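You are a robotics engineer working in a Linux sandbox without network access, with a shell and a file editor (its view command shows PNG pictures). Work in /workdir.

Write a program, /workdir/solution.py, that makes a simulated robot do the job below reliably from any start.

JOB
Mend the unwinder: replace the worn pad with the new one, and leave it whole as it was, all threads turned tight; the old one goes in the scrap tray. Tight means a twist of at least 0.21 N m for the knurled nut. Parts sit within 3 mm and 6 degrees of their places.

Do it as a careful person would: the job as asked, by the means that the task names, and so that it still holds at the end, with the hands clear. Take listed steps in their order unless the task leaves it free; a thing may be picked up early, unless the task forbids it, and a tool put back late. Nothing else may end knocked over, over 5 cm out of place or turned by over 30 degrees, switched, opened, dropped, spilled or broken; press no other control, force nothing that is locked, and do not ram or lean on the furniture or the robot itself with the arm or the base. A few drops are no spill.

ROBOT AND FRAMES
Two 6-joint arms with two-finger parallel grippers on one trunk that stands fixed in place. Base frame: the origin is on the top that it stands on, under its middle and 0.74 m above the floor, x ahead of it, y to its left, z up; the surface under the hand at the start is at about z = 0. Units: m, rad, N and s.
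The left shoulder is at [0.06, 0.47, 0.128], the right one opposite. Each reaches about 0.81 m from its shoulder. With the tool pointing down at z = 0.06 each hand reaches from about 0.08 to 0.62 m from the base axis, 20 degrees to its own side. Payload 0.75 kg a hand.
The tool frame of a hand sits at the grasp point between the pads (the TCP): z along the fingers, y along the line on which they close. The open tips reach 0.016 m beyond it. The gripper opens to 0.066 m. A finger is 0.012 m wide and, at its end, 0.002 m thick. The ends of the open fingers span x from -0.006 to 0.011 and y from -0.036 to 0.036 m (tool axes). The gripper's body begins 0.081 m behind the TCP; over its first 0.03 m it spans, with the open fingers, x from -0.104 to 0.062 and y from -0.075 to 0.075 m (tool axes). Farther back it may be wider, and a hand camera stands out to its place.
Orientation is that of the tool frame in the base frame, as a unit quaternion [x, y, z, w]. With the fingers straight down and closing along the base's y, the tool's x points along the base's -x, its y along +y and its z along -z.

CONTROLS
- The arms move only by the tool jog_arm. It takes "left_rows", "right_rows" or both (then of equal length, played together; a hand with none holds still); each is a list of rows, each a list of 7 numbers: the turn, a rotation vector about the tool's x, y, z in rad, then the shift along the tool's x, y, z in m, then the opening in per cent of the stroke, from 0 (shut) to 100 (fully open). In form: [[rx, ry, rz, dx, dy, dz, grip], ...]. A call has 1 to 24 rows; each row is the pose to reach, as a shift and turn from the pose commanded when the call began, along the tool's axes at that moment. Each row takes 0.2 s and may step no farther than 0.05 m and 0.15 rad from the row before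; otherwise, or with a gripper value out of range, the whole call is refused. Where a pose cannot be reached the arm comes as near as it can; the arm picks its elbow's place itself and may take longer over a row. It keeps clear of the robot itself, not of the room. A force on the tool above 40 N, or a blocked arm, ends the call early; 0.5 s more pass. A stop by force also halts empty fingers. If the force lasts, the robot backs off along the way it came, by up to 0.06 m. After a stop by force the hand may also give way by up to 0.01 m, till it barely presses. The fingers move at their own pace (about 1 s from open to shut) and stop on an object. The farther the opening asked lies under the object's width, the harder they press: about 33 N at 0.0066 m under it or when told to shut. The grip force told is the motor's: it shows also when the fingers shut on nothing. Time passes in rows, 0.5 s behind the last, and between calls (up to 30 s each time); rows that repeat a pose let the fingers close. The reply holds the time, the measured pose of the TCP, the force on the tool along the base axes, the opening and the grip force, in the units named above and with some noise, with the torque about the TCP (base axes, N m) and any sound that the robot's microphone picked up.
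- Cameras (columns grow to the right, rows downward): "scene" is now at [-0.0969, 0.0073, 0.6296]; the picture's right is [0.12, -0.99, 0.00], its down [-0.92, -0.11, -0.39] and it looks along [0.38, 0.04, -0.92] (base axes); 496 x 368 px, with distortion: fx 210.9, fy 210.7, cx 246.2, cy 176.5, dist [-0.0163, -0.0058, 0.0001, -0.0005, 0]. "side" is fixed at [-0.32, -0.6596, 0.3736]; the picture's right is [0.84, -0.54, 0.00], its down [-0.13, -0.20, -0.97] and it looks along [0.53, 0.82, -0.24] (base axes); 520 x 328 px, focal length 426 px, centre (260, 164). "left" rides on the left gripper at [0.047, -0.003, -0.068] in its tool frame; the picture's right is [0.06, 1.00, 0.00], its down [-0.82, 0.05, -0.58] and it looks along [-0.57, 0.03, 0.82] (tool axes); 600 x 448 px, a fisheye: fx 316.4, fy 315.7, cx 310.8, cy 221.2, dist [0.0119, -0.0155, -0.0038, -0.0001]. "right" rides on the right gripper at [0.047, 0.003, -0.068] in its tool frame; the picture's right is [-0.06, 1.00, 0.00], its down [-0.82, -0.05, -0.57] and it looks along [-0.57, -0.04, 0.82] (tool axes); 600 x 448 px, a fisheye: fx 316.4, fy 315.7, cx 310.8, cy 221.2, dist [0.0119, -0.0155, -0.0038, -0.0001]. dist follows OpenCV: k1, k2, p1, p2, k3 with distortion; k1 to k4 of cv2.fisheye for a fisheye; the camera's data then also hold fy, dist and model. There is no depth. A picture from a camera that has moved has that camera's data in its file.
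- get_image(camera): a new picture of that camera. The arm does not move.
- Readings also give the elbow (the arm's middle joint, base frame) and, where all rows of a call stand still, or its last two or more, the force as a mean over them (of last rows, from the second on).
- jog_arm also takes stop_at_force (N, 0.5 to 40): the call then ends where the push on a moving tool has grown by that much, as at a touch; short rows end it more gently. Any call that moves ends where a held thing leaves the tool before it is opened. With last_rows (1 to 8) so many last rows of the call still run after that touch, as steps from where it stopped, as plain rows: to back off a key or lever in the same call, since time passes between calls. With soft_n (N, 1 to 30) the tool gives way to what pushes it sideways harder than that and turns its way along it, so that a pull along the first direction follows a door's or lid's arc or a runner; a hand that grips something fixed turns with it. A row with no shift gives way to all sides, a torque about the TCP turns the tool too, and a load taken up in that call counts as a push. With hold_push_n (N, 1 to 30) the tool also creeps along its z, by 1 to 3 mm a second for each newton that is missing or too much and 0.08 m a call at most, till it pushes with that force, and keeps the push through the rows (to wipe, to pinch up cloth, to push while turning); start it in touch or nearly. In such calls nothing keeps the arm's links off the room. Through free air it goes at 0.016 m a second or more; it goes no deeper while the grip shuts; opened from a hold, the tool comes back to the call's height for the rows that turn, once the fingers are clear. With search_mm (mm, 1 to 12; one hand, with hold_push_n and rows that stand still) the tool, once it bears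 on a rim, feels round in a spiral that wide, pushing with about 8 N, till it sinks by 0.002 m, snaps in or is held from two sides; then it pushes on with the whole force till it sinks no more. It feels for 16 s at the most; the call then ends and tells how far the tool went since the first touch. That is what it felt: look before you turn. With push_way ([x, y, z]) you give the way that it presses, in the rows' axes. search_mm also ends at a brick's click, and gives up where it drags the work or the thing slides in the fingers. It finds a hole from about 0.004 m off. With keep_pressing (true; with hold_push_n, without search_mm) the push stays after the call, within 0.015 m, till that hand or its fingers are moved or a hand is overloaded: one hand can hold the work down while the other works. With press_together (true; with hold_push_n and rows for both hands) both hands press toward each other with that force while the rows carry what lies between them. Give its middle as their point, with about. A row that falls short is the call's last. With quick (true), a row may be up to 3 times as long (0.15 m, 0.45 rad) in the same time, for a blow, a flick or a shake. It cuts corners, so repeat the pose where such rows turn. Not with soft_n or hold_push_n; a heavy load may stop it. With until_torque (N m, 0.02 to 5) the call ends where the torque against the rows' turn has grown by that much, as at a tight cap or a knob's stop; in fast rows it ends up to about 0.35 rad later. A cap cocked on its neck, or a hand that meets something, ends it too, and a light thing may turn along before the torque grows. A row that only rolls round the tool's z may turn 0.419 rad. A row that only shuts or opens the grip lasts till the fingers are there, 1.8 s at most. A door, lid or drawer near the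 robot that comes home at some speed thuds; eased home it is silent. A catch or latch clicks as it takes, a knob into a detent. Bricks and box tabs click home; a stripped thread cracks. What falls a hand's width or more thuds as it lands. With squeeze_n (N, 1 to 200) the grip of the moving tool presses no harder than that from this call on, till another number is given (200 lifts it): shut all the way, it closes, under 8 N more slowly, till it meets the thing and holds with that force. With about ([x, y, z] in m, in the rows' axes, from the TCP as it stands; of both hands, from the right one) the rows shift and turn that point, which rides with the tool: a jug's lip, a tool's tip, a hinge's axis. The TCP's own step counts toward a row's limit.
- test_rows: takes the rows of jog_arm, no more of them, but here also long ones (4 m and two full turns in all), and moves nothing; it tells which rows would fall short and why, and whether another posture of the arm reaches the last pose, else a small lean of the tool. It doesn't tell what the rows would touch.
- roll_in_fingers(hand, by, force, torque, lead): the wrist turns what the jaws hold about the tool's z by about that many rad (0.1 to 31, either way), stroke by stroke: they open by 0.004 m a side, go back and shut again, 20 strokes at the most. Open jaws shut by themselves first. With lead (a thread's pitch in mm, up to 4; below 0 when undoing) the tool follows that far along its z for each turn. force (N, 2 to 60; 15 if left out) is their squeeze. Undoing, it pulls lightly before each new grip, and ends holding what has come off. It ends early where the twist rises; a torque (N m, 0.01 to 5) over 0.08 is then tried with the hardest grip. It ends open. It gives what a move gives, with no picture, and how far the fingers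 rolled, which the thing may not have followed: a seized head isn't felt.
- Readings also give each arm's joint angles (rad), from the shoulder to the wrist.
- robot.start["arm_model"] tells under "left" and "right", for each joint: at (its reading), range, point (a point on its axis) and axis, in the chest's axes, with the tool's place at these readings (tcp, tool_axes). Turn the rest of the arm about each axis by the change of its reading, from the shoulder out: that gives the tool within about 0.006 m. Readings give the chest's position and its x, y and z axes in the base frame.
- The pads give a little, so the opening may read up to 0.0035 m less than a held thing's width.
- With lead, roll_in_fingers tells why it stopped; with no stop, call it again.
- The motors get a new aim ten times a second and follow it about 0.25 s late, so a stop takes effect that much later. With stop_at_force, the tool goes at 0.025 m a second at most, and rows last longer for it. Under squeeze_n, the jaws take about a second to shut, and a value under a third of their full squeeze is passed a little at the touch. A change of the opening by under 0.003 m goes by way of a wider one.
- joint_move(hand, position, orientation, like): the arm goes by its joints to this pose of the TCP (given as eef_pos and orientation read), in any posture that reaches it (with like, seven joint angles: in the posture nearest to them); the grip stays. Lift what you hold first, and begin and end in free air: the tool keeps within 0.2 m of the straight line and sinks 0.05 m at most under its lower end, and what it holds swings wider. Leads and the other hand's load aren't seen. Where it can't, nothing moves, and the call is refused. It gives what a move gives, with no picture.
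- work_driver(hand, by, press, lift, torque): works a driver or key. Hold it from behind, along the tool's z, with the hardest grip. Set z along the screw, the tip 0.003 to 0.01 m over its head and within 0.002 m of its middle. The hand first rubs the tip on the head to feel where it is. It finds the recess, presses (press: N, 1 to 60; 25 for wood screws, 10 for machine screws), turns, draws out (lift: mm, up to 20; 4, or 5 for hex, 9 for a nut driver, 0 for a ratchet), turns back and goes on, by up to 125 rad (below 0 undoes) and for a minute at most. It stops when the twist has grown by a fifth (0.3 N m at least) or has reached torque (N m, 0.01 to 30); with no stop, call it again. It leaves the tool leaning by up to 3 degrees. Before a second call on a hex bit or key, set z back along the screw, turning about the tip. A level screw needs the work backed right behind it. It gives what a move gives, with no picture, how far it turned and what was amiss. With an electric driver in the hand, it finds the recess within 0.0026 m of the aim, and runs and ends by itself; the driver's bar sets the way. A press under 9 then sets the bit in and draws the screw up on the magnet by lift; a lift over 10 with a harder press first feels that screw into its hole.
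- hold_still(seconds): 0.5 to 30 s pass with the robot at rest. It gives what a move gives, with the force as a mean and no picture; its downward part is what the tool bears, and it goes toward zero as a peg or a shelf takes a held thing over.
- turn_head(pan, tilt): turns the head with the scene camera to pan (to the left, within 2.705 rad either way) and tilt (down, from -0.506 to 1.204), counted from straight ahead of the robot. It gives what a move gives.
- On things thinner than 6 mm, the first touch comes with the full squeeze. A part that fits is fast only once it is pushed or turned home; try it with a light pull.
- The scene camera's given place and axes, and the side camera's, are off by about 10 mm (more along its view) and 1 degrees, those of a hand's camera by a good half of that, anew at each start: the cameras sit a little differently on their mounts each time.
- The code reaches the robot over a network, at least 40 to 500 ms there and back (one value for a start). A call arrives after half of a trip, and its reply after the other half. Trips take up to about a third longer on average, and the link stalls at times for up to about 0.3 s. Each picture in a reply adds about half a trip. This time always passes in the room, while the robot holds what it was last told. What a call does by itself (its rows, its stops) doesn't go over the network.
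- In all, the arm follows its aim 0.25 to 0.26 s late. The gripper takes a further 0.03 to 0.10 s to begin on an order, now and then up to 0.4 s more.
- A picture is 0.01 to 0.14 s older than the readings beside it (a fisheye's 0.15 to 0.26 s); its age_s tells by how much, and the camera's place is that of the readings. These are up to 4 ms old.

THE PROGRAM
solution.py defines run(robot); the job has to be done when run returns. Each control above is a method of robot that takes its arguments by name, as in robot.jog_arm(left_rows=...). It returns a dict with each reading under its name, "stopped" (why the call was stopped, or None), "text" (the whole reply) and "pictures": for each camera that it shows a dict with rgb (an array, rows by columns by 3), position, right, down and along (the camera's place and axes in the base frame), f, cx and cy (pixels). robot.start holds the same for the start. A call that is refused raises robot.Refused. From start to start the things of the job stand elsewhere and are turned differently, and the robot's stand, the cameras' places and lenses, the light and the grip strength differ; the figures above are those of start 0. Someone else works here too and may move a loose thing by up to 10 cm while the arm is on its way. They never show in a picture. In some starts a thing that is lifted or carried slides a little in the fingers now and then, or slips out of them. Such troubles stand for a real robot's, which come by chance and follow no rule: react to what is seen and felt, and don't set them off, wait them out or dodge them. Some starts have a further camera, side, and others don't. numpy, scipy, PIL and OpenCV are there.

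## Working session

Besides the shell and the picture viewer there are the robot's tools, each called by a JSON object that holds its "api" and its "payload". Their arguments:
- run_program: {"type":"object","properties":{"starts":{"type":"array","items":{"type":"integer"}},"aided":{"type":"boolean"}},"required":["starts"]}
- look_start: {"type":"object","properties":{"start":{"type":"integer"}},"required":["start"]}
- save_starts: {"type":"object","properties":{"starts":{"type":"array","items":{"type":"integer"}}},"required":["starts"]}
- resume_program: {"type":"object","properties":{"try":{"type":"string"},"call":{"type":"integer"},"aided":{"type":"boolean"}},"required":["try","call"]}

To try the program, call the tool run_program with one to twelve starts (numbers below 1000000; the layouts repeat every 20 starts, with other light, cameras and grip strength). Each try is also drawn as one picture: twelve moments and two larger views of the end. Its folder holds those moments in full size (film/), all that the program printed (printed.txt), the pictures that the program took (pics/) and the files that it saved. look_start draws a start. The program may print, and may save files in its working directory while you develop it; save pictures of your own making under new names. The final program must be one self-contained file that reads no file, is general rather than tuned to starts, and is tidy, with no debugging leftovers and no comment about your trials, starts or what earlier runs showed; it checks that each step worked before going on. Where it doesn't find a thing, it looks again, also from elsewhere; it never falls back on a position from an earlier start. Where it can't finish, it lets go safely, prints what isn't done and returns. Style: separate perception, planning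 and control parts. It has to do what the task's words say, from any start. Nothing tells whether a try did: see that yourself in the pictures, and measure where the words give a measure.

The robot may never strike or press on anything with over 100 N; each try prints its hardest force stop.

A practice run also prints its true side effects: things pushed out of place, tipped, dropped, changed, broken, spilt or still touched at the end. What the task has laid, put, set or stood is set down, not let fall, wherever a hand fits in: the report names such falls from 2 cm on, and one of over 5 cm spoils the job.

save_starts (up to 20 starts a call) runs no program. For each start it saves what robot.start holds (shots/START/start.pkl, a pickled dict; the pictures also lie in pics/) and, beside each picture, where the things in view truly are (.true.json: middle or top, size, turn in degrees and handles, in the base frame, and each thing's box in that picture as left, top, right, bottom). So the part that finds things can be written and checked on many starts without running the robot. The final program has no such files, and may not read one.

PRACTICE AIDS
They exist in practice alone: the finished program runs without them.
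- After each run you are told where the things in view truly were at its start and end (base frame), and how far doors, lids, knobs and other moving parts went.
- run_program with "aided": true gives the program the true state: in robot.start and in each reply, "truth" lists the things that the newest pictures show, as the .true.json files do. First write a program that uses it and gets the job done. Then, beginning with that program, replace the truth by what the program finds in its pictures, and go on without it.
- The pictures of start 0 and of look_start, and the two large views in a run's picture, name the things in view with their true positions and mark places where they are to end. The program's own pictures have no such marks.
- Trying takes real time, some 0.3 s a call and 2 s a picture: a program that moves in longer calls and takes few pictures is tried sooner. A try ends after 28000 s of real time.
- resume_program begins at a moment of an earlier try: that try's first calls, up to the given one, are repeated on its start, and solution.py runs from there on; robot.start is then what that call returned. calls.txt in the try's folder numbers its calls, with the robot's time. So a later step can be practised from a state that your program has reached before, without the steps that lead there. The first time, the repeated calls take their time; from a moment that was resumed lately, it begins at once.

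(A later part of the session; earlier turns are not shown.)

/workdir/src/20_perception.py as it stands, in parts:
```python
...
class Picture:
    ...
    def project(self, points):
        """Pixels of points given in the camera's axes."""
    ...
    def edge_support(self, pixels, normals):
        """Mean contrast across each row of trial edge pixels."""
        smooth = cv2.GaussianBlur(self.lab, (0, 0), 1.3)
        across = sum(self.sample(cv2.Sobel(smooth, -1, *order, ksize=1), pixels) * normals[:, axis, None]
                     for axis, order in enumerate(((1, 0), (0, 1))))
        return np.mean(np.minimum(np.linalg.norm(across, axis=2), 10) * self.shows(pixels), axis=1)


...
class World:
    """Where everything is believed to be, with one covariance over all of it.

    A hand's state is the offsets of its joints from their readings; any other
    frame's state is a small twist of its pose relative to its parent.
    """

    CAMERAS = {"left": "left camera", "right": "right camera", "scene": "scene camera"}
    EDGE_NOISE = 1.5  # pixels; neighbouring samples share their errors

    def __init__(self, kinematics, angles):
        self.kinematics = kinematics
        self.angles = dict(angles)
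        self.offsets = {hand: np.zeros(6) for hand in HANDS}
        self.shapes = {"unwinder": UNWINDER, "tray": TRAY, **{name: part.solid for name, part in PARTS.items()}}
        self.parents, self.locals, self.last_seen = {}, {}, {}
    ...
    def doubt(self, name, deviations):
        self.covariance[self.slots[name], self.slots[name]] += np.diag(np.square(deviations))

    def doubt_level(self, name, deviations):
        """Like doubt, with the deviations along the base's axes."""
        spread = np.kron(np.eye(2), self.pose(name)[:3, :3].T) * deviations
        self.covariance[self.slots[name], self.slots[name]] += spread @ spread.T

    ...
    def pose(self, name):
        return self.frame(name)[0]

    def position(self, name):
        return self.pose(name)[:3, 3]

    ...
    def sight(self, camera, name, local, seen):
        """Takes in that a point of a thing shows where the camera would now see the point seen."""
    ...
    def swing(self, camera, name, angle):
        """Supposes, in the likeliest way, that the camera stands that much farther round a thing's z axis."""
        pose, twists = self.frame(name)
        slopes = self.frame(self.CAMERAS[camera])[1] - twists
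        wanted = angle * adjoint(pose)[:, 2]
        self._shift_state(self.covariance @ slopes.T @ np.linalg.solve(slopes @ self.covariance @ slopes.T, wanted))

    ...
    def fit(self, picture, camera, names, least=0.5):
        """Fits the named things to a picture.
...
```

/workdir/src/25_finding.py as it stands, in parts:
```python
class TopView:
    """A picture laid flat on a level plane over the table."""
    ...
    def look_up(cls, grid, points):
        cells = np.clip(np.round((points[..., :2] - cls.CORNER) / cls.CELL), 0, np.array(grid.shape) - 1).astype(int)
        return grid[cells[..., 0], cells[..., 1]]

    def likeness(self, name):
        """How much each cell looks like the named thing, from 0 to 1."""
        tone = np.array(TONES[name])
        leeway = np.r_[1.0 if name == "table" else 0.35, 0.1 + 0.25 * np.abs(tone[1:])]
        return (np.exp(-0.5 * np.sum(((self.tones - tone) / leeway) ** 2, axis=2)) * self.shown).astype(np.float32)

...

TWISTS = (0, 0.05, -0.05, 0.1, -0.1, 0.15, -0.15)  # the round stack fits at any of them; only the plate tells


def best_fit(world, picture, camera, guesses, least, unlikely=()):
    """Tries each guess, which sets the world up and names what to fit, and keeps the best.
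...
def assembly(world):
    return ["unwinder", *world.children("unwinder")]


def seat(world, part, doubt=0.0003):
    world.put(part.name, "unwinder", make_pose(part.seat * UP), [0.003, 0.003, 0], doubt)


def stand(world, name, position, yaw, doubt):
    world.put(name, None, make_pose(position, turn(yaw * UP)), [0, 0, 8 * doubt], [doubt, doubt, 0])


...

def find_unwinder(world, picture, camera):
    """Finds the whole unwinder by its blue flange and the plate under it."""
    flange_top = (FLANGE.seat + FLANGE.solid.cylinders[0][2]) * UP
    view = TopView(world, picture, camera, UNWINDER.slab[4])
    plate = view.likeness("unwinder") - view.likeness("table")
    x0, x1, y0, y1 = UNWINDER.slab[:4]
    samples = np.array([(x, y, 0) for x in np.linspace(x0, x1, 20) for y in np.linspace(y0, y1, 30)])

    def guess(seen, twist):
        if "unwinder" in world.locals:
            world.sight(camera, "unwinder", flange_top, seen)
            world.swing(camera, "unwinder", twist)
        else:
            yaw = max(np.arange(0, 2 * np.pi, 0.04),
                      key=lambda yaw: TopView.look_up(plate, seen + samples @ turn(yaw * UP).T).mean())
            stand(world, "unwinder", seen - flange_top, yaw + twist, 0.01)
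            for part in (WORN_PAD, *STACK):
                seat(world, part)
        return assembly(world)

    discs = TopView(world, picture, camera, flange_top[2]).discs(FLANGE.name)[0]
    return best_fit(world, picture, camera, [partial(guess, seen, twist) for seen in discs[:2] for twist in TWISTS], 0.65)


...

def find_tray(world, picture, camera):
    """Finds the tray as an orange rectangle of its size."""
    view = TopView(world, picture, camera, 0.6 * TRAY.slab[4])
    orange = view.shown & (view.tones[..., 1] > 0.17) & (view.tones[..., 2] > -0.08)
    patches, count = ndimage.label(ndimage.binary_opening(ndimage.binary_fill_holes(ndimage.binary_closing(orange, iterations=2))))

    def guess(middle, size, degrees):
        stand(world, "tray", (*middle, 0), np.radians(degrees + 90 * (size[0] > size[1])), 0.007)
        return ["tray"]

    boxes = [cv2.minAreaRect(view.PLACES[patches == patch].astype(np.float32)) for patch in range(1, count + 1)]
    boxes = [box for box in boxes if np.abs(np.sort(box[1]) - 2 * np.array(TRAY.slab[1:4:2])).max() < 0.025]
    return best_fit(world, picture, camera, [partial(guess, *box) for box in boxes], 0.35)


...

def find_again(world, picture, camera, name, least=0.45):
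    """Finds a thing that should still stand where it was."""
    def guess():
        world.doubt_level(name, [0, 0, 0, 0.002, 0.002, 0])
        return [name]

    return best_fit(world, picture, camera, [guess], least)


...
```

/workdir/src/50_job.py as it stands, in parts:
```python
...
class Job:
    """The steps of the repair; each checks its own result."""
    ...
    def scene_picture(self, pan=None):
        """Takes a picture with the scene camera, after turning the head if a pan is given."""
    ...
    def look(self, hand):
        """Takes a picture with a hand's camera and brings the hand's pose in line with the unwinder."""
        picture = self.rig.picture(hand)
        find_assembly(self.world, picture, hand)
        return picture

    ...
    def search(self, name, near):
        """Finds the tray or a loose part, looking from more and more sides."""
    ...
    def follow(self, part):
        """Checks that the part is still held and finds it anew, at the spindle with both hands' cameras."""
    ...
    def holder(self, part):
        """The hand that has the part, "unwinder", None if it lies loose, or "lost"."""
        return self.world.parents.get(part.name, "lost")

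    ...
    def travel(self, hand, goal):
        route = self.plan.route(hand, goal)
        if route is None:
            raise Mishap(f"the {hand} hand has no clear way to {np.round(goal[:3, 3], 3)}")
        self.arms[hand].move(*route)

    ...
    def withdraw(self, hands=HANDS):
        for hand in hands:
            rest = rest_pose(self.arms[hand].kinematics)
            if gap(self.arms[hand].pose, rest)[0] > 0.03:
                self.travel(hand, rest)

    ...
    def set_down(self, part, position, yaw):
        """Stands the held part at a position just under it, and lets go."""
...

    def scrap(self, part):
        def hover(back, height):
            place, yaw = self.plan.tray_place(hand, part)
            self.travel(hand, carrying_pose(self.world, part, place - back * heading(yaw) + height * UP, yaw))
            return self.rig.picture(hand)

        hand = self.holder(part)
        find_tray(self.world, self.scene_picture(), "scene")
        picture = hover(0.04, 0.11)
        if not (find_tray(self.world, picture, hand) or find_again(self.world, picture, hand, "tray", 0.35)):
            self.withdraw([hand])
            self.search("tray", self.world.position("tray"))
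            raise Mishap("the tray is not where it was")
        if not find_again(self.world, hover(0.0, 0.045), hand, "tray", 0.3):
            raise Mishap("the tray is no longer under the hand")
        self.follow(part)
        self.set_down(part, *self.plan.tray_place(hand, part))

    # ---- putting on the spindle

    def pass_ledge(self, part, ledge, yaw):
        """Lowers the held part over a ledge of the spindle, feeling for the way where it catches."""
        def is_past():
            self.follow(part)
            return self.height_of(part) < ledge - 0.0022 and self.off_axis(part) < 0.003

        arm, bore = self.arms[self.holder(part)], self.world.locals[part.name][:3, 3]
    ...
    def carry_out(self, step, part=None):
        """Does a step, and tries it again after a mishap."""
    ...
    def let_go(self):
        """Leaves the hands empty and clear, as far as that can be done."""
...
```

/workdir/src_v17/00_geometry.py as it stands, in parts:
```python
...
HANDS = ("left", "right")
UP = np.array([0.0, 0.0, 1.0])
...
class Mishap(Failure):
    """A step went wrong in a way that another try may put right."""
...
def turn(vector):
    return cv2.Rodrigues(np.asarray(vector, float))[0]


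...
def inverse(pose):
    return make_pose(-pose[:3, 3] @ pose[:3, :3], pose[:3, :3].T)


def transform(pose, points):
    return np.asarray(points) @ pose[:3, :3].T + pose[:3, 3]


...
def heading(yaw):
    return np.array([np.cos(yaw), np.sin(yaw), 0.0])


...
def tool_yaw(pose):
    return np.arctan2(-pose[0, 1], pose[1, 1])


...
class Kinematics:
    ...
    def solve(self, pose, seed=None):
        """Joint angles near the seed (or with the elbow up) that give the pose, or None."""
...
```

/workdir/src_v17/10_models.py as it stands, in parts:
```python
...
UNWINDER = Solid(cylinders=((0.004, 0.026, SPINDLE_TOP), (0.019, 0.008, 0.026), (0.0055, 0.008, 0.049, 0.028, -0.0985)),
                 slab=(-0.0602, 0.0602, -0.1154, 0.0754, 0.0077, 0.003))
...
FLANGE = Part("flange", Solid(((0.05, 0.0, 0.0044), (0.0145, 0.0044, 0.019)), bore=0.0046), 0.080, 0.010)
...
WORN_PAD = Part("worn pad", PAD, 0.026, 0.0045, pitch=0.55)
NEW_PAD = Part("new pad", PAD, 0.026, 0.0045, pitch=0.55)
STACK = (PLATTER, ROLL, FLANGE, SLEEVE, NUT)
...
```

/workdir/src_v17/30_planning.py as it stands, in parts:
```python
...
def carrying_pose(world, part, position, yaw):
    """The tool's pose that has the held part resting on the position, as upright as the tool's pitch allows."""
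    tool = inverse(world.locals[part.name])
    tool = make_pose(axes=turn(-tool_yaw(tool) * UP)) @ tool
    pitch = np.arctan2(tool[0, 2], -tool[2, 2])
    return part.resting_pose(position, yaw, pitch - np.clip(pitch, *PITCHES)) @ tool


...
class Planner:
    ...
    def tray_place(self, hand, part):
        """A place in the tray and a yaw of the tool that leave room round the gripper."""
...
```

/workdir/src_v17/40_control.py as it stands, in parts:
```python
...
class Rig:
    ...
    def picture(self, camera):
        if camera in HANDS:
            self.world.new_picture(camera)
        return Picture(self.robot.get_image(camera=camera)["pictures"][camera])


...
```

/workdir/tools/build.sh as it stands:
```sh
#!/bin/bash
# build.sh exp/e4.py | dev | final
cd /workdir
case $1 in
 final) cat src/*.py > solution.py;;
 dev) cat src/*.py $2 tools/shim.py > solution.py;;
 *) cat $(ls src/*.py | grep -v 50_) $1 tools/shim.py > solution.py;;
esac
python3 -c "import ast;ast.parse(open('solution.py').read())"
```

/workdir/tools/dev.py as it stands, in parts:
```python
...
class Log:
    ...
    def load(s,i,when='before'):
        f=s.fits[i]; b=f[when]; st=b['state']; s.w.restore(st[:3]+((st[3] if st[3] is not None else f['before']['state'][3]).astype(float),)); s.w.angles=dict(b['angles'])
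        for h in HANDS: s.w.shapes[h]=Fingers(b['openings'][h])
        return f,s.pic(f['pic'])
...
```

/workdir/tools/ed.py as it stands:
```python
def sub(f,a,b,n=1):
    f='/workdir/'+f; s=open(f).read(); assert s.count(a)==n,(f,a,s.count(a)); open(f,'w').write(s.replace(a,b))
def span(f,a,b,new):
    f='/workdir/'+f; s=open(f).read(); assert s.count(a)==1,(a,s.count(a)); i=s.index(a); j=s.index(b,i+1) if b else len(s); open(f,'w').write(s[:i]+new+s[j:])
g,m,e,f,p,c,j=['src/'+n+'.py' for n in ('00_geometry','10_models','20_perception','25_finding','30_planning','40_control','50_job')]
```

```bash
cd /workdir && python3 - <<'E'
import sys; sys.path.insert(0,'tools')
from ed import *
sub(f,'''TWISTS = (0, 0.05, -0.05, 0.1, -0.1, 0.15, -0.15)  # the round stack fits at any of them; only the plate tells


''','')
span(f,"def find_unwinder(","def find_tray(",'''def line_up(world, picture, camera):
    """Prepares a fit of the unwinder: the round stack looks alike from all sides, so the side is sought by the plate."""
    covariance = world.covariance.copy()
    world.fit(picture, camera, assembly(world), 0.2)
    world.covariance = covariance
    edges = world.edges(picture, camera, ["unwinder"])
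    if edges is not None:
        seen = inverse(world.pose(World.CAMERAS[camera])) @ world.pose("unwinder")
        points, angles = transform(inverse(seen), edges.points), np.linspace(-0.16, 0.16, 65)
        plate = np.linalg.norm(points[:, :2], axis=1) > 0.03
        if plate.sum() > 30:
            trials = np.array([transform(seen, points[plate] @ turn(angle * UP)) for angle in angles])
            world.swing(camera, "unwinder", angles[picture.edge_support(picture.project(trials), edges.normals[plate]).argmax()])
    return assembly(world)


def find_unwinder(world, picture, camera):
    """Finds the whole unwinder by its blue flange and the plate under it."""
    flange_top = (FLANGE.seat + FLANGE.solid.cylinders[0][2]) * UP
    view = TopView(world, picture, camera, UNWINDER.slab[4])
    plate = view.likeness("unwinder") - view.likeness("table")
    x0, x1, y0, y1 = UNWINDER.slab[:4]
    samples = np.array([(x, y, 0) for x in np.linspace(x0, x1, 20) for y in np.linspace(y0, y1, 30)])

    def guess(seen):
        if "unwinder" in world.locals:
            world.sight(camera, "unwinder", flange_top, seen)
        else:
            yaw = max(np.arange(0, 2 * np.pi, 0.04),
                      key=lambda yaw: TopView.look_up(plate, seen + samples @ turn(yaw * UP).T).mean())
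            stand(world, "unwinder", seen - flange_top, yaw, 0.01)
            for part in (WORN_PAD, *STACK):
                seat(world, part)
        return line_up(world, picture, camera)

    discs = TopView(world, picture, camera, flange_top[2]).discs(FLANGE.name)[0]
    return best_fit(world, picture, camera, [partial(guess, seen) for seen in discs[:2]], 0.65)


def find_assembly(world, picture, hand):
    """Brings a hand's pose in line with the unwinder; where that fits badly, the pose is doubted anew."""
    def anew():
        world.doubt(hand, np.full(6, 0.012))
        return line_up(world, picture, hand)

    return best_fit(world, picture, hand, [partial(assembly, world)], 0.6, [anew])


''')
E
cat tools/fake.py | head -60; grep -h -A8 "== scrap" runs/01[6-8]*/trace.txt runs/021*/trace.txt | grep "tray share" | cut -c1-130 | head -40
```

```text
# dry run of the planning with an ideal robot and no pictures: fake.py starts...
import sys; sys.path.insert(0,'/workdir/tools')
from dev import *
import time,traceback
def dry(i,verbose=False):
    st=pickle.load(open(f'/workdir/shots/{i}/start.pkl','rb')); rig=Rig(types.SimpleNamespace(start=st)); w=rig.world; p=Picture(st['pictures']['scene'])
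    w.put('scene camera',None,p.told_pose,0.017,0.01); find_unwinder(w,p,'scene'); find_tray(w,p,'scene'); find_loose(w,p,'scene',NEW_PAD)
    tb=Table(w,p); P=Planner(w,tb); out=[]; t0=time.time()
    def jump(h,pose,op=None): w.angles[h]=w.kinematics[h].solve(pose); w.shapes[h]=Fingers(op or w.shapes[h].opening)
    def go(h,pose,op=None):
        if op: w.shapes[h]=Fingers(op)
        r=P.route(h,pose); assert r,(h,mm(w.position(h)),mm(pose[:3,3]),w.children(h),out); out.append('*'*(not np.allclose(r[0][:2,3],w.position(h)[:2]) or not np.allclose(r[-2][:2,3],pose[:2,3]) or len(r)>3)); jump(h,pose); return r
    for h in HANDS: w.offsets[h]*=0; jump(h,rest_pose(w.kinematics[h]))
    for h in HANDS: go(h,raised(P.watch_pose(h),.06)); go(h,P.watch_pose(h))
    S=w.position('unwinder')
    for part in (*STACK[::-1],WORN_PAD):
        h=P.hands_by_reach(w.position('tray' if part is WORN_PAD else 'unwinder'))[0]; y=P.spindle_yaw(h,part); go(other(h),P.watch_pose(other(h)),.066)
        g=spindle_grip(part,w.position(part.name),y); go(h,at_height(g,CLEAR_HEIGHT+.026),open_width(part))
        w.put(part.name,h,inverse(g)@w.pose(part.name),0,0); jump(h,carrying_pose(w,part,S+CLEAR_HEIGHT*UP,y),part.width)
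        if part is WORN_PAD: pl,yy=P.tray_place(h,part); out.append(f"T{mm(pl-w.position('tray'))[:2]}{int(np.degrees(yy))}/{mm(P.clearance(h,[carrying_pose(w,part,pl,yy)],.065))}/{mm(P.clearance(h,[carrying_pose(w,part,pl,yy)],.065,['tray']))}"); go(h,carrying_pose(w,part,pl-.04*heading(yy)+.11*UP,yy))
        else: pl,yy=P.parking_place(h,part)
        g=carrying_pose(w,part,pl+.04*UP,yy); go(h,g); lay(w,part,pl); jump(h,at_height(g,.091))
        out.append(f"{h[0]}{np.round(pl[:2]*100).astype(int)}{int(np.degrees(y-P.outward(h,S))) or ''}")
    for part in (NEW_PAD,*STACK):
        pos=w.position(part.name); h,ax=P.choose_grip(part,'unwinder'); y=tool_yaw(ax)
        if np.linalg.norm((w.position(other(h))-pos)[:2])<.22: go(other(h),rest_pose(w.kinematics[other(h)]))
        g=grip_pose(part,w.pose(part.name),ax); go(h,hover_pose(g),open_width(part)); out.append(f"{h[0]}{int(np.degrees(y-P.outward(h,pos)))}")
        w.put(part.name,h,inverse(g)@w.pose(part.name),0,0); jump(h,raised(g,.025),part.width); go(other(h),P.watch_pose(other(h)),.066)
        g=carrying_pose(w,part,S+(CLEAR_HEIGHT+.005)*UP,P.spindle_yaw(h,part)); go(h,g); seat(w,part); jump(h,at_height(g,CLEAR_HEIGHT+.021))
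    for h in HANDS: go(h,rest_pose(w.kinematics[h]))
    print(i,*filter(None,out),round(time.time()-t0,1),flush=True)
for i in map(int,sys.argv[1:]):
    try: dry(i)
    except Exception as e: print(i,'FAIL',repr(e),traceback.extract_tb(e.__traceback__)[1].lineno)
    f170 p62 scene tray share 0.62 moved 2.2 0.2 mid [192.8, -222.2, 12.5] tilt [0.0, 0.0] true ([190.0, -220.0, 13.0], 0)
    f171 p63 right tray share 1.00 moved 8.6 0.7 mid [189.2, -221.4, 12.5] tilt [0.0, 0.0] true ([190.0, -220.0, 13.0], 0)
    f172 p64 right tray share 1.00 moved 1.7 0.2 mid [190.0, -222.5, 12.5] tilt [0.0, 0.0] true ([190.0, -220.0, 13.0], 0)
    f157 p62 scene tray share 0.67 moved 1.7 0.4 mid [400.1, -225.3, 12.5] tilt [0.0, 0.0] true ([390.0, -220.0, 13.0], 0)
    f158 p63 right tray share 0.93 moved 4.6 1.2 mid [397.0, -223.6, 12.5] tilt [0.0, 0.0] true ([390.0, -220.0, 13.0], 0)
    f159 p64 right tray share 0.95 moved 1.8 0.2 mid [397.8, -224.2, 12.5] tilt [0.0, 0.0] true ([390.0, -220.0, 13.0], 0)
    f138 p62 scene tray share 0.58 moved 3.3 0.1 mid [391.8, -219.5, 12.5] tilt [0.0, 0.0] true ([390.0, -220.0, 13.0], 0)
    f139 p63 right tray share 0.90 moved 1.5 3.0 mid [394.6, -221.1, 12.5] tilt [0.0, 0.0] true ([390.0, -220.0, 13.0], 0)
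    f140 p64 right tray share 0.97 moved 1.5 0.3 mid [394.6, -221.2, 12.5] tilt [0.0, 0.0] true ([390.0, -220.0, 13.0], 0)
    f160 p62 scene tray share 0.67 moved 2.4 0.1 mid [290.7, -220.9, 12.5] tilt [0.0, 0.0] true ([290.0, -220.0, 13.0], 0)
    f161 p63 right tray share 0.98 moved 5.0 4.7 mid [291.4, -223.0, 12.5] tilt [0.0, 0.0] true ([290.0, -220.0, 13.0], 0)
    f162 p64 right tray share 1.00 moved 0.4 0.1 mid [291.7, -223.4, 12.5] tilt [0.0, 0.0] true ([290.0, -220.0, 13.0], 0)
    f252 p86 scene tray share 0.62 moved 1.3 0.2 mid [241.4, -273.5, 12.5] tilt [0.0, 0.0] true ([240.0, -270.0, 13.0], 0)
    f294 p93 scene tray share 0.62 moved 1.0 0.1 mid [241.5, -273.7, 12.5] tilt [0.0, 0.0] true ([240.0, -270.0, 13.0], 0)
    f295 p94 right tray share 0.72 moved 3.9 0.5 mid [240.4, -274.1, 12.5] tilt [0.0, 0.0] true ([240.0, -270.0, 13.0], 0)
    f304 p83 scene tray share 0.71 moved 2.0 0.1 mid [290.0, -214.8, 12.5] tilt [0.0, 0.0] true ([290.0, -220.0, 13.0], 0)
```

```bash
cd /workdir && cat > /tmp/t.py <<'E'
import sys; sys.path.insert(0,'/workdir/tools')
from dev import *
L=Log('023_start107'); w=L.w; f,pic=L.load(187); h='right'; T=w.pose('tray'); yaw=tool_yaw(w.pose(h)); w.offsets[h]=w.offsets[h]*0
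for back in (.04,.06,.07,.08,.09):
  for height in (.11,.14,.17):
    out=[]
    for err in (-.02,0,.02):
        pose=carrying_pose(w,WORN_PAD,T[:3,3]-(back+err)*heading(yaw)+height*UP,yaw); a=w.kinematics[h].solve(pose)
        if a is None: out.append('x'); continue
        w.angles[h]=a; e=w.edges(pic,h,['tray']); loc=transform(inverse(T)@w.pose('right camera'),e.points)
        out.append(f"near {np.sum(loc[:,0]<-.047)} far {np.sum(loc[:,0]>.047)} sides {np.sum(abs(loc[:,1])>.062)}")
    print(back,height,out,np.round(a,2))
E
python3 /tmp/t.py
```

```text
0.04 0.11 ['near 0 far 2 sides 39', 'near 0 far 0 sides 49', 'near 1 far 0 sides 42'] [ 1.63 -0.45  2.43 -0.6   1.24  1.81]
0.04 0.14 ['near 0 far 11 sides 26', 'near 0 far 0 sides 35', 'near 0 far 0 sides 40'] [ 1.63 -0.5   2.35 -0.58  1.34  1.74]
0.04 0.17 ['near 0 far 27 sides 14', 'near 0 far 11 sides 24', 'near 0 far 0 sides 32'] [ 1.63 -0.52  2.27 -0.57  1.43  1.68]
0.06 0.11 ['near 0 far 0 sides 49', 'near 1 far 0 sides 42', 'near 29 far 0 sides 30'] [ 1.73 -0.45  2.43 -0.58  1.29  1.89]
0.06 0.14 ['near 0 far 0 sides 35', 'near 0 far 0 sides 40', 'near 5 far 0 sides 29'] [ 1.73 -0.49  2.35 -0.57  1.39  1.83]
0.06 0.17 ['near 0 far 11 sides 24', 'near 0 far 0 sides 32', 'near 0 far 0 sides 31'] [ 1.73 -0.52  2.26 -0.56  1.48  1.77]
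0.07 0.11 ['near 0 far 0 sides 48', 'near 30 far 0 sides 38', 'near 28 far 0 sides 24'] [ 1.78 -0.44  2.42 -0.57  1.31  1.93]
0.07 0.14 ['near 0 far 0 sides 38', 'near 0 far 0 sides 35', 'near 26 far 0 sides 24'] [ 1.78 -0.48  2.34 -0.56  1.41  1.87]
0.07 0.17 ['near 0 far 3 sides 28', 'near 0 far 0 sides 36', 'near 0 far 0 sides 27'] [ 1.78 -0.51  2.26 -0.55  1.51  1.81]
0.08 0.11 ['near 1 far 0 sides 42', 'near 29 far 0 sides 30', 'near 27 far 0 sides 19'] [ 1.83 -0.44  2.42 -0.56  1.34  1.97]
0.08 0.14 ['near 0 far 0 sides 40', 'near 5 far 0 sides 29', 'near 25 far 0 sides 18'] [ 1.83 -0.48  2.34 -0.55  1.44  1.91]
0.08 0.17 ['near 0 far 0 sides 32', 'near 0 far 0 sides 31', 'near 12 far 0 sides 21'] [ 1.83 -0.5   2.26 -0.55  1.53  1.85]
0.09 0.11 ['near 30 far 0 sides 38', 'near 28 far 0 sides 24', 'near 15 far 0 sides 13'] [ 1.87 -0.43  2.41 -0.55  1.36  2.01]
0.09 0.14 ['near 0 far 0 sides 35', 'near 26 far 0 sides 24', 'near 24 far 0 sides 14'] [ 1.87 -0.47  2.33 -0.54  1.46  1.95]
0.09 0.17 ['near 0 far 0 sides 36', 'near 0 far 0 sides 27', 'near 22 far 0 sides 17'] [ 1.87 -0.5   2.25 -0.54  1.55  1.89]
```

```bash
cd /workdir && sed -i 's/for back in (.04,.06,.07,.08,.09)/for back in (-.01,0)/; s/for height in (.11,.14,.17)/for height in (.045,.08,.11,.14,.16)/' /tmp/t.py && python3 /tmp/t.py
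```

```text
-0.01 0.045 ['near 0 far 18 sides 56', 'near 0 far 0 sides 72', 'near 0 far 4 sides 59'] [ 1.38 -0.29  2.55 -0.73  0.88  1.82]
-0.01 0.08 ['near 0 far 28 sides 26', 'near 0 far 10 sides 40', 'near 0 far 4 sides 53'] [ 1.38 -0.38  2.48 -0.66  1.    1.7 ]
-0.01 0.11 ['near 0 far 37 sides 9', 'near 0 far 26 sides 23', 'near 0 far 6 sides 35'] [ 1.38 -0.43  2.42 -0.62  1.11  1.61]
-0.01 0.14 ['near 0 far 12 sides 0', 'near 0 far 31 sides 9', 'near 0 far 30 sides 20'] [ 1.38 -0.48  2.34 -0.59  1.2   1.54]Traceback (most recent call last):
  File "/tmp/t.py", line 10, in <module>
    w.angles[h]=a; e=w.edges(pic,h,['tray']); loc=transform(inverse(T)@w.pose('right camera'),e.points)
                                                                                              ^^^^^^^^
AttributeError: 'NoneType' object has no attribute 'points'
```

```bash
cd /workdir && python3 - <<'E'
import sys; sys.path.insert(0,'tools')
from ed import *
span(j,"    def scrap(self, part):","    # ---- putting on the spindle",'''    def scrap(self, part):
        def is_over_tray(height, least, leeway):
            place, yaw = self.plan.tray_place(hand, part)
            self.travel(hand, carrying_pose(self.world, part, place + height * UP, yaw))
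            return find_again(self.world, self.rig.picture(hand), hand, "tray", least, leeway)

        hand = self.holder(part)
        find_tray(self.world, self.scene_picture(), "scene")
        if not (is_over_tray(0.1, 0.7, 0.006) and is_over_tray(0.045, 0.6, 0.002)):
            self.withdraw([hand])
            self.search("tray", self.world.position("tray"))
            raise Mishap("the tray is not where it was")
        self.follow(part)
        self.set_down(part, *self.plan.tray_place(hand, part))

''')
sub(f,'''def find_again(world, picture, camera, name, least=0.45):''','''def find_again(world, picture, camera, name, least=0.45, leeway=0.002):''')
sub(f,'''        world.doubt_level(name, [0, 0, 0, 0.002, 0.002, 0])''','''        world.doubt_level(name, [0, 0, 0, leeway, leeway, 0])''')
E
cat > exp/survey.py <<'E'


def run(robot):
    job = Job(robot)
    try:
        job.carry_out(job.survey)
        for hand in HANDS:
            job.look(hand)
        job.carry_out(job.throw_out, NEW_PAD)
        job.withdraw()
    except Exception as failure:
        job.let_go()
        print("Stopped", failure)
E
tools/build.sh dev exp/survey.py
```

```text
(no output)
```

{"api": "run_program", "payload": {"starts": [107,200,201,202,203,204,205,206,207,208,209,210], "aided": true}}

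```text
start 107: the program ran to its end; ended at 234 s after 123 calls; force stops 0; side effects: none; picture: runs/024_start107/film.png
truly, at the start (base frame, m): new pad middle [0.133, 0.128, 0.005], turned -119.0 degrees; spool platter middle [0.14, 0.0, 0.055], turned -90.0 degrees; sticker roll middle [0.14, 0.0, 0.06], turned -90.0 degrees; top flange middle [0.14, 0.0, 0.089], turned -90.0 degrees; spacer sleeve middle [0.14, 0.0, 0.108], turned -90.0 degrees; knurled nut middle [0.14, 0.0, 0.125], turned -90.0 degrees; pad tray top [0.19, -0.27, 0.004], turned -90.0 degrees; unwinder leaflet middle [0.397, 0.17, 0.133], turned -105.0 degrees; scrap tray middle [0.19, -0.27, 0.013], turned -90.0 degrees
truly, at the end (base frame, m): new pad middle [0.194, -0.267, 0.009], turned -15.0 degrees; spool platter middle [0.14, 0.0, 0.055], turned -90.0 degrees; sticker roll middle [0.14, 0.0, 0.06], turned -90.0 degrees; top flange middle [0.14, 0.0, 0.089], turned -90.0 degrees; spacer sleeve middle [0.14, 0.0, 0.108], turned -90.0 degrees; knurled nut middle [0.14, 0.0, 0.125], turned -90.0 degrees; pad tray top [0.191, -0.27, 0.004], turned -90.0 degrees; scrap tray middle [0.191, -0.27, 0.013], turned -90.0 degrees; unwinder leaflet middle [0.397, 0.17, 0.133], turned -105.0 degrees
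Trying again: the left hand cannot get into the tray.
Trying again: the left hand cannot get into the tray.
Trying again: the left hand cannot get into the tray.
Trying again: the left hand cannot get into the tray.
Trying again: the new pad is not where it was.

start 200: the program ran to its end; ended at 280 s after 162 calls; force stops 0; side effects: none; picture: runs/024_start200/film.png
truly, at the start (base frame, m): new pad middle [0.171, 0.25, 0.005], turned 139.0 degrees; spool platter middle [0.14, 0.05, 0.055], turned -90.0 degrees; sticker roll middle [0.14, 0.05, 0.06], turned -90.0 degrees; top flange middle [0.14, 0.05, 0.089], turned -90.0 degrees; spacer sleeve middle [0.14, 0.05, 0.108], turned -90.0 degrees; knurled nut middle [0.14, 0.05, 0.125], turned -90.0 degrees; pad tray top [0.19, -0.22, 0.004], turned -90.0 degrees; unwinder leaflet middle [0.403, 0.017, 0.133], turned -86.0 degrees; scrap tray middle [0.19, -0.22, 0.013], turned -90.0 degrees
truly, at the end (base frame, m): new pad middle [0.065, 0.171, 0.005], turned 116.0 degrees; spool platter middle [0.14, 0.05, 0.055], turned -90.0 degrees; sticker roll middle [0.14, 0.05, 0.06], turned -90.0 degrees; top flange middle [0.14, 0.05, 0.089], turned -90.0 degrees; spacer sleeve middle [0.14, 0.05, 0.108], turned -90.0 degrees; knurled nut middle [0.14, 0.05, 0.125], turned -90.0 degrees; pad tray top [0.19, -0.22, 0.004], turned -90.0 degrees; scrap tray middle [0.19, -0.22, 0.013], turned -90.0 degrees
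Trying again: the left hand cannot get into the tray.
Trying again: the left hand cannot get into the tray.
Trying again: the left hand cannot get into the tray.
Trying again: the left hand cannot get into the tray.
Trying again: the left hand cannot get into the tray.
Trying again: the left hand cannot get into the tray.
Trying again: the left hand cannot get into the tray.
Trying again: the left hand cannot get into the tray.
Trying again: the left hand cannot get into the tray.
Trying again: the left hand cannot get into the tray.
Traceback (most recent call last):
  File "solution.py", line 1927, in run
    job.carry_out(job.throw_out, NEW_PAD)
    ~~~~~~~~~~~~~^^^^^^^^^^^^^^^^^^^^^^^^
  File "solution.py", line 1890, in carry_out
    raise Failure("no try at it worked")
<run_path>.Failure: no try at it worked

Stopped no try at it worked

start 201: the program ran to its end; ended at 286 s after 156 calls; force stops 0; side effects: none; picture: runs/024_start201/film.png
truly, at the start (base frame, m): new pad middle [0.131, 0.257, 0.005], turned 63.0 degrees; spool platter middle [0.14, 0.05, 0.055], turned -90.0 degrees; sticker roll middle [0.14, 0.05, 0.06], turned -90.0 degrees; top flange middle [0.14, 0.05, 0.089], turned -90.0 degrees; spacer sleeve middle [0.14, 0.05, 0.108], turned -90.0 degrees; knurled nut middle [0.14, 0.05, 0.125], turned -90.0 degrees; pad tray top [0.19, -0.22, 0.004], turned -90.0 degrees; unwinder leaflet middle [0.396, 0.11, 0.133], turned -101.0 degrees; scrap tray middle [0.19, -0.22, 0.013], turned -90.0 degrees
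truly, at the end (base frame, m): new pad middle [0.074, 0.175, 0.005], turned -36.0 degrees; spool platter middle [0.14, 0.05, 0.055], turned -90.0 degrees; sticker roll middle [0.14, 0.05, 0.06], turned -90.0 degrees; top flange middle [0.14, 0.05, 0.089], turned -90.0 degrees; spacer sleeve middle [0.14, 0.05, 0.108], turned -90.0 degrees; knurled nut middle [0.14, 0.05, 0.125], turned -90.0 degrees; pad tray top [0.19, -0.22, 0.004], turned -90.0 degrees; scrap tray middle [0.19, -0.22, 0.013], turned -90.0 degrees
Trying again: the left hand cannot get into the tray.
Trying again: the left hand cannot get into the tray.
Trying again: the left hand cannot get into the tray.
Trying again: the left hand cannot get into the tray.
Trying again: the left hand cannot get into the tray.
Trying again: the left hand cannot get into the tray.
Trying again: the left hand cannot get into the tray.
Trying again: the left hand cannot get into the tray.
Trying again: the left hand cannot get into the tray.
Trying again: the left hand cannot get into the tray.
Traceback (most recent call last):
  File "solution.py", line 1927, in run
    job.carry_out(job.throw_out, NEW_PAD)
    ~~~~~~~~~~~~~^^^^^^^^^^^^^^^^^^^^^^^^
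  File "solution.py", line 1890, in carry_out
    raise Failure("no try at it worked")
<run_path>.Failure: no try at it worked

Stopped no try at it worked

start 202: the program ran to its end; ended at 139 s after 74 calls; force stops 0; side effects: none; picture: runs/024_start202/film.png
truly, at the start (base frame, m): new pad middle [0.202, 0.152, 0.005], turned -43.0 degrees; spool platter middle [0.24, 0.05, 0.055], turned -90.0 degrees; sticker roll middle [0.24, 0.05, 0.06], turned -90.0 degrees; top flange middle [0.24, 0.05, 0.089], turned -90.0 degrees; spacer sleeve middle [0.24, 0.05, 0.108], turned -90.0 degrees; knurled nut middle [0.24, 0.05, 0.125], turned -90.0 degrees; pad tray top [0.29, -0.22, 0.004], turned -90.0 degrees; unwinder leaflet middle [0.54, 0.121, 0.133], turned -96.0 degrees; scrap tray middle [0.29, -0.22, 0.013], turned -90.0 degrees
truly, at the end (base frame, m): new pad middle [0.293, -0.219, 0.009], turned 156.0 degrees; spool platter middle [0.24, 0.05, 0.055], turned -90.0 degrees; sticker roll middle [0.24, 0.05, 0.06], turned -90.0 degrees; top flange middle [0.24, 0.05, 0.089], turned -90.0 degrees; spacer sleeve middle [0.24, 0.05, 0.108], turned -90.0 degrees; knurled nut middle [0.24, 0.05, 0.125], turned -90.0 degrees; pad tray top [0.29, -0.219, 0.004], turned -90.0 degrees; scrap tray middle [0.29, -0.219, 0.013], turned -90.0 degrees
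Trying again: the left hand cannot get into the tray.
Trying again: the left hand cannot get into the tray.

start 203: the program ran to its end; ended at 89 s after 52 calls; force stops 0; side effects: none; picture: runs/024_start203/film.png
truly, at the start (base frame, m): new pad middle [0.069, 0.153, 0.005], turned -99.0 degrees; spool platter middle [0.14, -0.05, 0.055], turned -90.0 degrees; sticker roll middle [0.14, -0.05, 0.06], turned -90.0 degrees; top flange middle [0.14, -0.05, 0.089], turned -90.0 degrees; spacer sleeve middle [0.14, -0.05, 0.108], turned -90.0 degrees; knurled nut middle [0.14, -0.05, 0.125], turned -90.0 degrees; pad tray top [0.19, -0.32, 0.004], turned -90.0 degrees; scrap tray middle [0.19, -0.32, 0.013], turned -90.0 degrees
truly, at the end (base frame, m): new pad middle [0.202, -0.326, 0.009], turned 114.0 degrees; spool platter middle [0.14, -0.05, 0.055], turned -90.0 degrees; sticker roll middle [0.14, -0.05, 0.06], turned -90.0 degrees; top flange middle [0.14, -0.05, 0.089], turned -90.0 degrees; spacer sleeve middle [0.14, -0.05, 0.108], turned -90.0 degrees; knurled nut middle [0.14, -0.05, 0.125], turned -90.0 degrees; pad tray top [0.191, -0.319, 0.004], turned -90.0 degrees; scrap tray middle [0.191, -0.319, 0.013], turned -90.0 degrees

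start 204: the program ran to its end; ended at 90 s after 52 calls; force stops 0; side effects: none; picture: runs/024_start204/film.png
truly, at the start (base frame, m): new pad middle [0.464, 0.012, 0.005], turned -64.0 degrees; spool platter middle [0.34, 0.05, 0.055], turned -90.0 degrees; sticker roll middle [0.34, 0.05, 0.06], turned -90.0 degrees; top flange middle [0.34, 0.05, 0.089], turned -90.0 degrees; spacer sleeve middle [0.34, 0.05, 0.108], turned -90.0 degrees; knurled nut middle [0.34, 0.05, 0.125], turned -90.0 degrees; pad tray top [0.39, -0.22, 0.004], turned -90.0 degrees; scrap tray middle [0.39, -0.22, 0.013], turned -90.0 degrees; unwinder leaflet middle [0.636, 0.125, 0.133], turned -94.0 degrees
truly, at the end (base frame, m): new pad middle [0.394, -0.217, 0.009], turned -142.0 degrees; spool platter middle [0.34, 0.05, 0.055], turned -90.0 degrees; sticker roll middle [0.34, 0.05, 0.06], turned -90.0 degrees; top flange middle [0.34, 0.05, 0.089], turned -90.0 degrees; spacer sleeve middle [0.34, 0.05, 0.108], turned -90.0 degrees; knurled nut middle [0.34, 0.05, 0.125], turned -90.0 degrees; pad tray top [0.39, -0.22, 0.004], turned -90.0 degrees; scrap tray middle [0.39, -0.22, 0.013], turned -90.0 degrees

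start 205: the program ran to its end; ended at 85 s after 52 calls; force stops 0; side effects: none; picture: runs/024_start205/film.png
truly, at the start (base frame, m): new pad middle [0.13, 0.196, 0.005], turned -162.0 degrees; spool platter middle [0.24, 0.05, 0.055], turned -90.0 degrees; sticker roll middle [0.24, 0.05, 0.06], turned -90.0 degrees; top flange middle [0.24, 0.05, 0.089], turned -90.0 degrees; spacer sleeve middle [0.24, 0.05, 0.108], turned -90.0 degrees; knurled nut middle [0.24, 0.05, 0.125], turned -90.0 degrees; pad tray top [0.29, -0.22, 0.004], turned -90.0 degrees; unwinder leaflet middle [0.469, 0.193, 0.133], turned -72.0 degrees; scrap tray middle [0.29, -0.22, 0.013], turned -90.0 degrees
truly, at the end (base frame, m): new pad middle [0.293, -0.216, 0.009], turned 127.0 degrees; spool platter middle [0.24, 0.05, 0.055], turned -90.0 degrees; sticker roll middle [0.24, 0.05, 0.06], turned -90.0 degrees; top flange middle [0.24, 0.05, 0.089], turned -90.0 degrees; spacer sleeve middle [0.24, 0.05, 0.108], turned -90.0 degrees; knurled nut middle [0.24, 0.05, 0.125], turned -90.0 degrees; pad tray top [0.291, -0.22, 0.004], turned -90.0 degrees; scrap tray middle [0.291, -0.22, 0.013], turned -90.0 degrees; unwinder leaflet middle [0.469, 0.193, 0.133], turned -72.0 degrees

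start 206: the program ran to its end; ended at 118 s after 64 calls; force stops 0; side effects: none; picture: runs/024_start206/film.png
truly, at the start (base frame, m): new pad middle [0.142, 0.178, 0.005], turned -79.0 degrees; spool platter middle [0.34, 0.05, 0.055], turned -90.0 degrees; sticker roll middle [0.34, 0.05, 0.06], turned -90.0 degrees; top flange middle [0.34, 0.05, 0.089], turned -90.0 degrees; spacer sleeve middle [0.34, 0.05, 0.108], turned -90.0 degrees; knurled nut middle [0.34, 0.05, 0.125], turned -90.0 degrees; pad tray top [0.39, -0.22, 0.004], turned -90.0 degrees; scrap tray middle [0.39, -0.22, 0.013], turned -90.0 degrees; unwinder leaflet middle [0.619, 0.112, 0.133], turned -94.0 degrees
truly, at the end (base frame, m): new pad middle [0.39, -0.217, 0.009], turned 166.0 degrees; spool platter middle [0.34, 0.05, 0.055], turned -90.0 degrees; sticker roll middle [0.34, 0.05, 0.06], turned -90.0 degrees; top flange middle [0.34, 0.05, 0.089], turned -90.0 degrees; spacer sleeve middle [0.34, 0.05, 0.108], turned -90.0 degrees; knurled nut middle [0.34, 0.05, 0.125], turned -90.0 degrees; pad tray top [0.392, -0.219, 0.004], turned -90.0 degrees; scrap tray middle [0.392, -0.219, 0.013], turned -90.0 degrees
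Trying again: the new pad is no longer under the hand.

start 207: the program ran to its end; ended at 251 s after 95 calls; force stops 0; side effects: none; picture: runs/024_start207/film.png
truly, at the start (base frame, m): new pad middle [0.133, 0.128, 0.005], turned -119.0 degrees; spool platter middle [0.14, 0.0, 0.055], turned -90.0 degrees; sticker roll middle [0.14, 0.0, 0.06], turned -90.0 degrees; top flange middle [0.14, 0.0, 0.089], turned -90.0 degrees; spacer sleeve middle [0.14, 0.0, 0.108], turned -90.0 degrees; knurled nut middle [0.14, 0.0, 0.125], turned -90.0 degrees; pad tray top [0.19, -0.27, 0.004], turned -90.0 degrees; unwinder leaflet middle [0.397, 0.17, 0.133], turned -105.0 degrees; scrap tray middle [0.19, -0.27, 0.013], turned -90.0 degrees
truly, at the end (base frame, m): new pad middle [0.248, 0.159, 0.005], turned 39.0 degrees; spool platter middle [0.14, 0.0, 0.055], turned -90.0 degrees; sticker roll middle [0.14, 0.0, 0.06], turned -90.0 degrees; top flange middle [0.14, 0.0, 0.089], turned -90.0 degrees; spacer sleeve middle [0.14, 0.0, 0.108], turned -90.0 degrees; knurled nut middle [0.14, 0.0, 0.125], turned -90.0 degrees; pad tray top [0.19, -0.27, 0.004], turned -90.0 degrees; unwinder leaflet middle [0.397, 0.17, 0.133], turned -105.0 degrees; scrap tray middle [0.19, -0.27, 0.013], turned -90.0 degrees
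Trying again: the left hand cannot get into the tray.
Trying again: the left hand cannot get into the tray.
Trying again: the left hand cannot get into the tray.
Trying again: the left hand cannot get into the tray.
Trying again: the right hand has no clear way to [ 0.182 -0.271  0.124].
Trying again: the right hand has no clear way to [ 0.182 -0.271  0.124].
Trying again: there is no free place for the new pad.
Trying again: the right hand has no clear way to [ 0.182 -0.271  0.124].
Trying again: there is no free place for the new pad.
Trying again: the right hand has no clear way to [ 0.182 -0.271  0.124].
Traceback (most recent call last):
  File "solution.py", line 1927, in run
    job.carry_out(job.throw_out, NEW_PAD)
    ~~~~~~~~~~~~~^^^^^^^^^^^^^^^^^^^^^^^^
  File "solution.py", line 1890, in carry_out
    raise Failure("no try at it worked")
<run_path>.Failure: no try at it worked

Stopped no try at it worked

start 208: the program ran to its end; ended at 87 s after 54 calls; force stops 0; side effects: none; picture: runs/024_start208/film.png
truly, at the start (base frame, m): new pad middle [0.081, 0.166, 0.005], turned -27.0 degrees; spool platter middle [0.14, -0.05, 0.055], turned -90.0 degrees; sticker roll middle [0.14, -0.05, 0.06], turned -90.0 degrees; top flange middle [0.14, -0.05, 0.089], turned -90.0 degrees; spacer sleeve middle [0.14, -0.05, 0.108], turned -90.0 degrees; knurled nut middle [0.14, -0.05, 0.125], turned -90.0 degrees; pad tray top [0.19, -0.32, 0.004], turned -90.0 degrees; scrap tray middle [0.19, -0.32, 0.013], turned -90.0 degrees; unwinder leaflet middle [0.361, -0.005, 0.133], turned -86.0 degrees
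truly, at the end (base frame, m): new pad middle [0.2, -0.328, 0.009], turned -178.0 degrees; spool platter middle [0.14, -0.05, 0.055], turned -90.0 degrees; sticker roll middle [0.14, -0.05, 0.06], turned -90.0 degrees; top flange middle [0.14, -0.05, 0.089], turned -90.0 degrees; spacer sleeve middle [0.14, -0.05, 0.108], turned -90.0 degrees; knurled nut middle [0.14, -0.05, 0.125], turned -90.0 degrees; pad tray top [0.191, -0.32, 0.004], turned -90.0 degrees; scrap tray middle [0.191, -0.32, 0.013], turned -90.0 degrees

start 209: the program ran to its end; ended at 105 s after 53 calls; force stops 0; side effects: none; picture: runs/024_start209/film.png
truly, at the start (base frame, m): new pad middle [0.14, 0.209, 0.005], turned 131.0 degrees; spool platter middle [0.24, 0.05, 0.055], turned -90.0 degrees; sticker roll middle [0.24, 0.05, 0.06], turned -90.0 degrees; top flange middle [0.24, 0.05, 0.089], turned -90.0 degrees; spacer sleeve middle [0.24, 0.05, 0.108], turned -90.0 degrees; knurled nut middle [0.24, 0.05, 0.125], turned -90.0 degrees; pad tray top [0.29, -0.22, 0.004], turned -90.0 degrees; scrap tray middle [0.29, -0.22, 0.013], turned -90.0 degrees; unwinder leaflet middle [0.5, 0.05, 0.133], turned -83.0 degrees
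truly, at the end (base frame, m): new pad middle [0.294, -0.222, 0.009], turned 66.0 degrees; spool platter middle [0.24, 0.05, 0.055], turned -90.0 degrees; sticker roll middle [0.24, 0.05, 0.06], turned -90.0 degrees; top flange middle [0.24, 0.05, 0.089], turned -90.0 degrees; spacer sleeve middle [0.24, 0.05, 0.108], turned -90.0 degrees; knurled nut middle [0.24, 0.05, 0.125], turned -90.0 degrees; pad tray top [0.292, -0.224, 0.004], turned -90.0 degrees; scrap tray middle [0.292, -0.224, 0.013], turned -90.0 degrees

start 210: the program ran to its end; ended at 259 s after 54 calls; force stops 0; side effects: none; picture: runs/024_start210/film.png
truly, at the start (base frame, m): new pad middle [0.128, 0.22, 0.005], turned 93.0 degrees; spool platter middle [0.24, 0.05, 0.055], turned -90.0 degrees; sticker roll middle [0.24, 0.05, 0.06], turned -90.0 degrees; top flange middle [0.24, 0.05, 0.089], turned -90.0 degrees; spacer sleeve middle [0.24, 0.05, 0.108], turned -90.0 degrees; knurled nut middle [0.24, 0.05, 0.125], turned -90.0 degrees; pad tray top [0.29, -0.22, 0.004], turned -90.0 degrees; unwinder leaflet middle [0.495, 0.187, 0.133], turned -81.0 degrees; scrap tray middle [0.29, -0.22, 0.013], turned -90.0 degrees
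truly, at the end (base frame, m): new pad middle [0.127, 0.221, 0.005], turned 95.0 degrees; spool platter middle [0.24, 0.05, 0.055], turned -90.0 degrees; sticker roll middle [0.24, 0.05, 0.06], turned -90.0 degrees; top flange middle [0.24, 0.05, 0.089], turned -90.0 degrees; spacer sleeve middle [0.24, 0.05, 0.108], turned -90.0 degrees; knurled nut middle [0.24, 0.05, 0.125], turned -90.0 degrees; pad tray top [0.29, -0.22, 0.004], turned -90.0 degrees; unwinder leaflet middle [0.495, 0.187, 0.133], turned -81.0 degrees
Trying again: the right hand has no clear way to [ 0.29  -0.228  0.124].
Trying again: the right hand has no clear way to [ 0.29  -0.227  0.124].
Trying again: there is no free place for the new pad.
Trying again: the right hand has no clear way to [ 0.29  -0.227  0.124].
Trying again: there is no free place for the new pad.
Trying again: the right hand has no clear way to [ 0.29  -0.226  0.124].
Trying again: there is no free place for the new pad.
Trying again: the right hand has no clear way to [ 0.291 -0.226  0.124].
Trying again: there is no free place for the new pad.
Trying again: the right hand has no clear way to [ 0.291 -0.226  0.124].
Traceback (most recent call last):
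  File "solution.py", line 1927, in run
    job.carry_out(job.throw_out, NEW_PAD)
    ~~~~~~~~~~~~~^^^^^^^^^^^^^^^^^^^^^^^^
  File "solution.py", line 1890, in carry_out
    raise Failure("no try at it worked")
<run_path>.Failure: no try at it worked

Stopped no try at it worked
```

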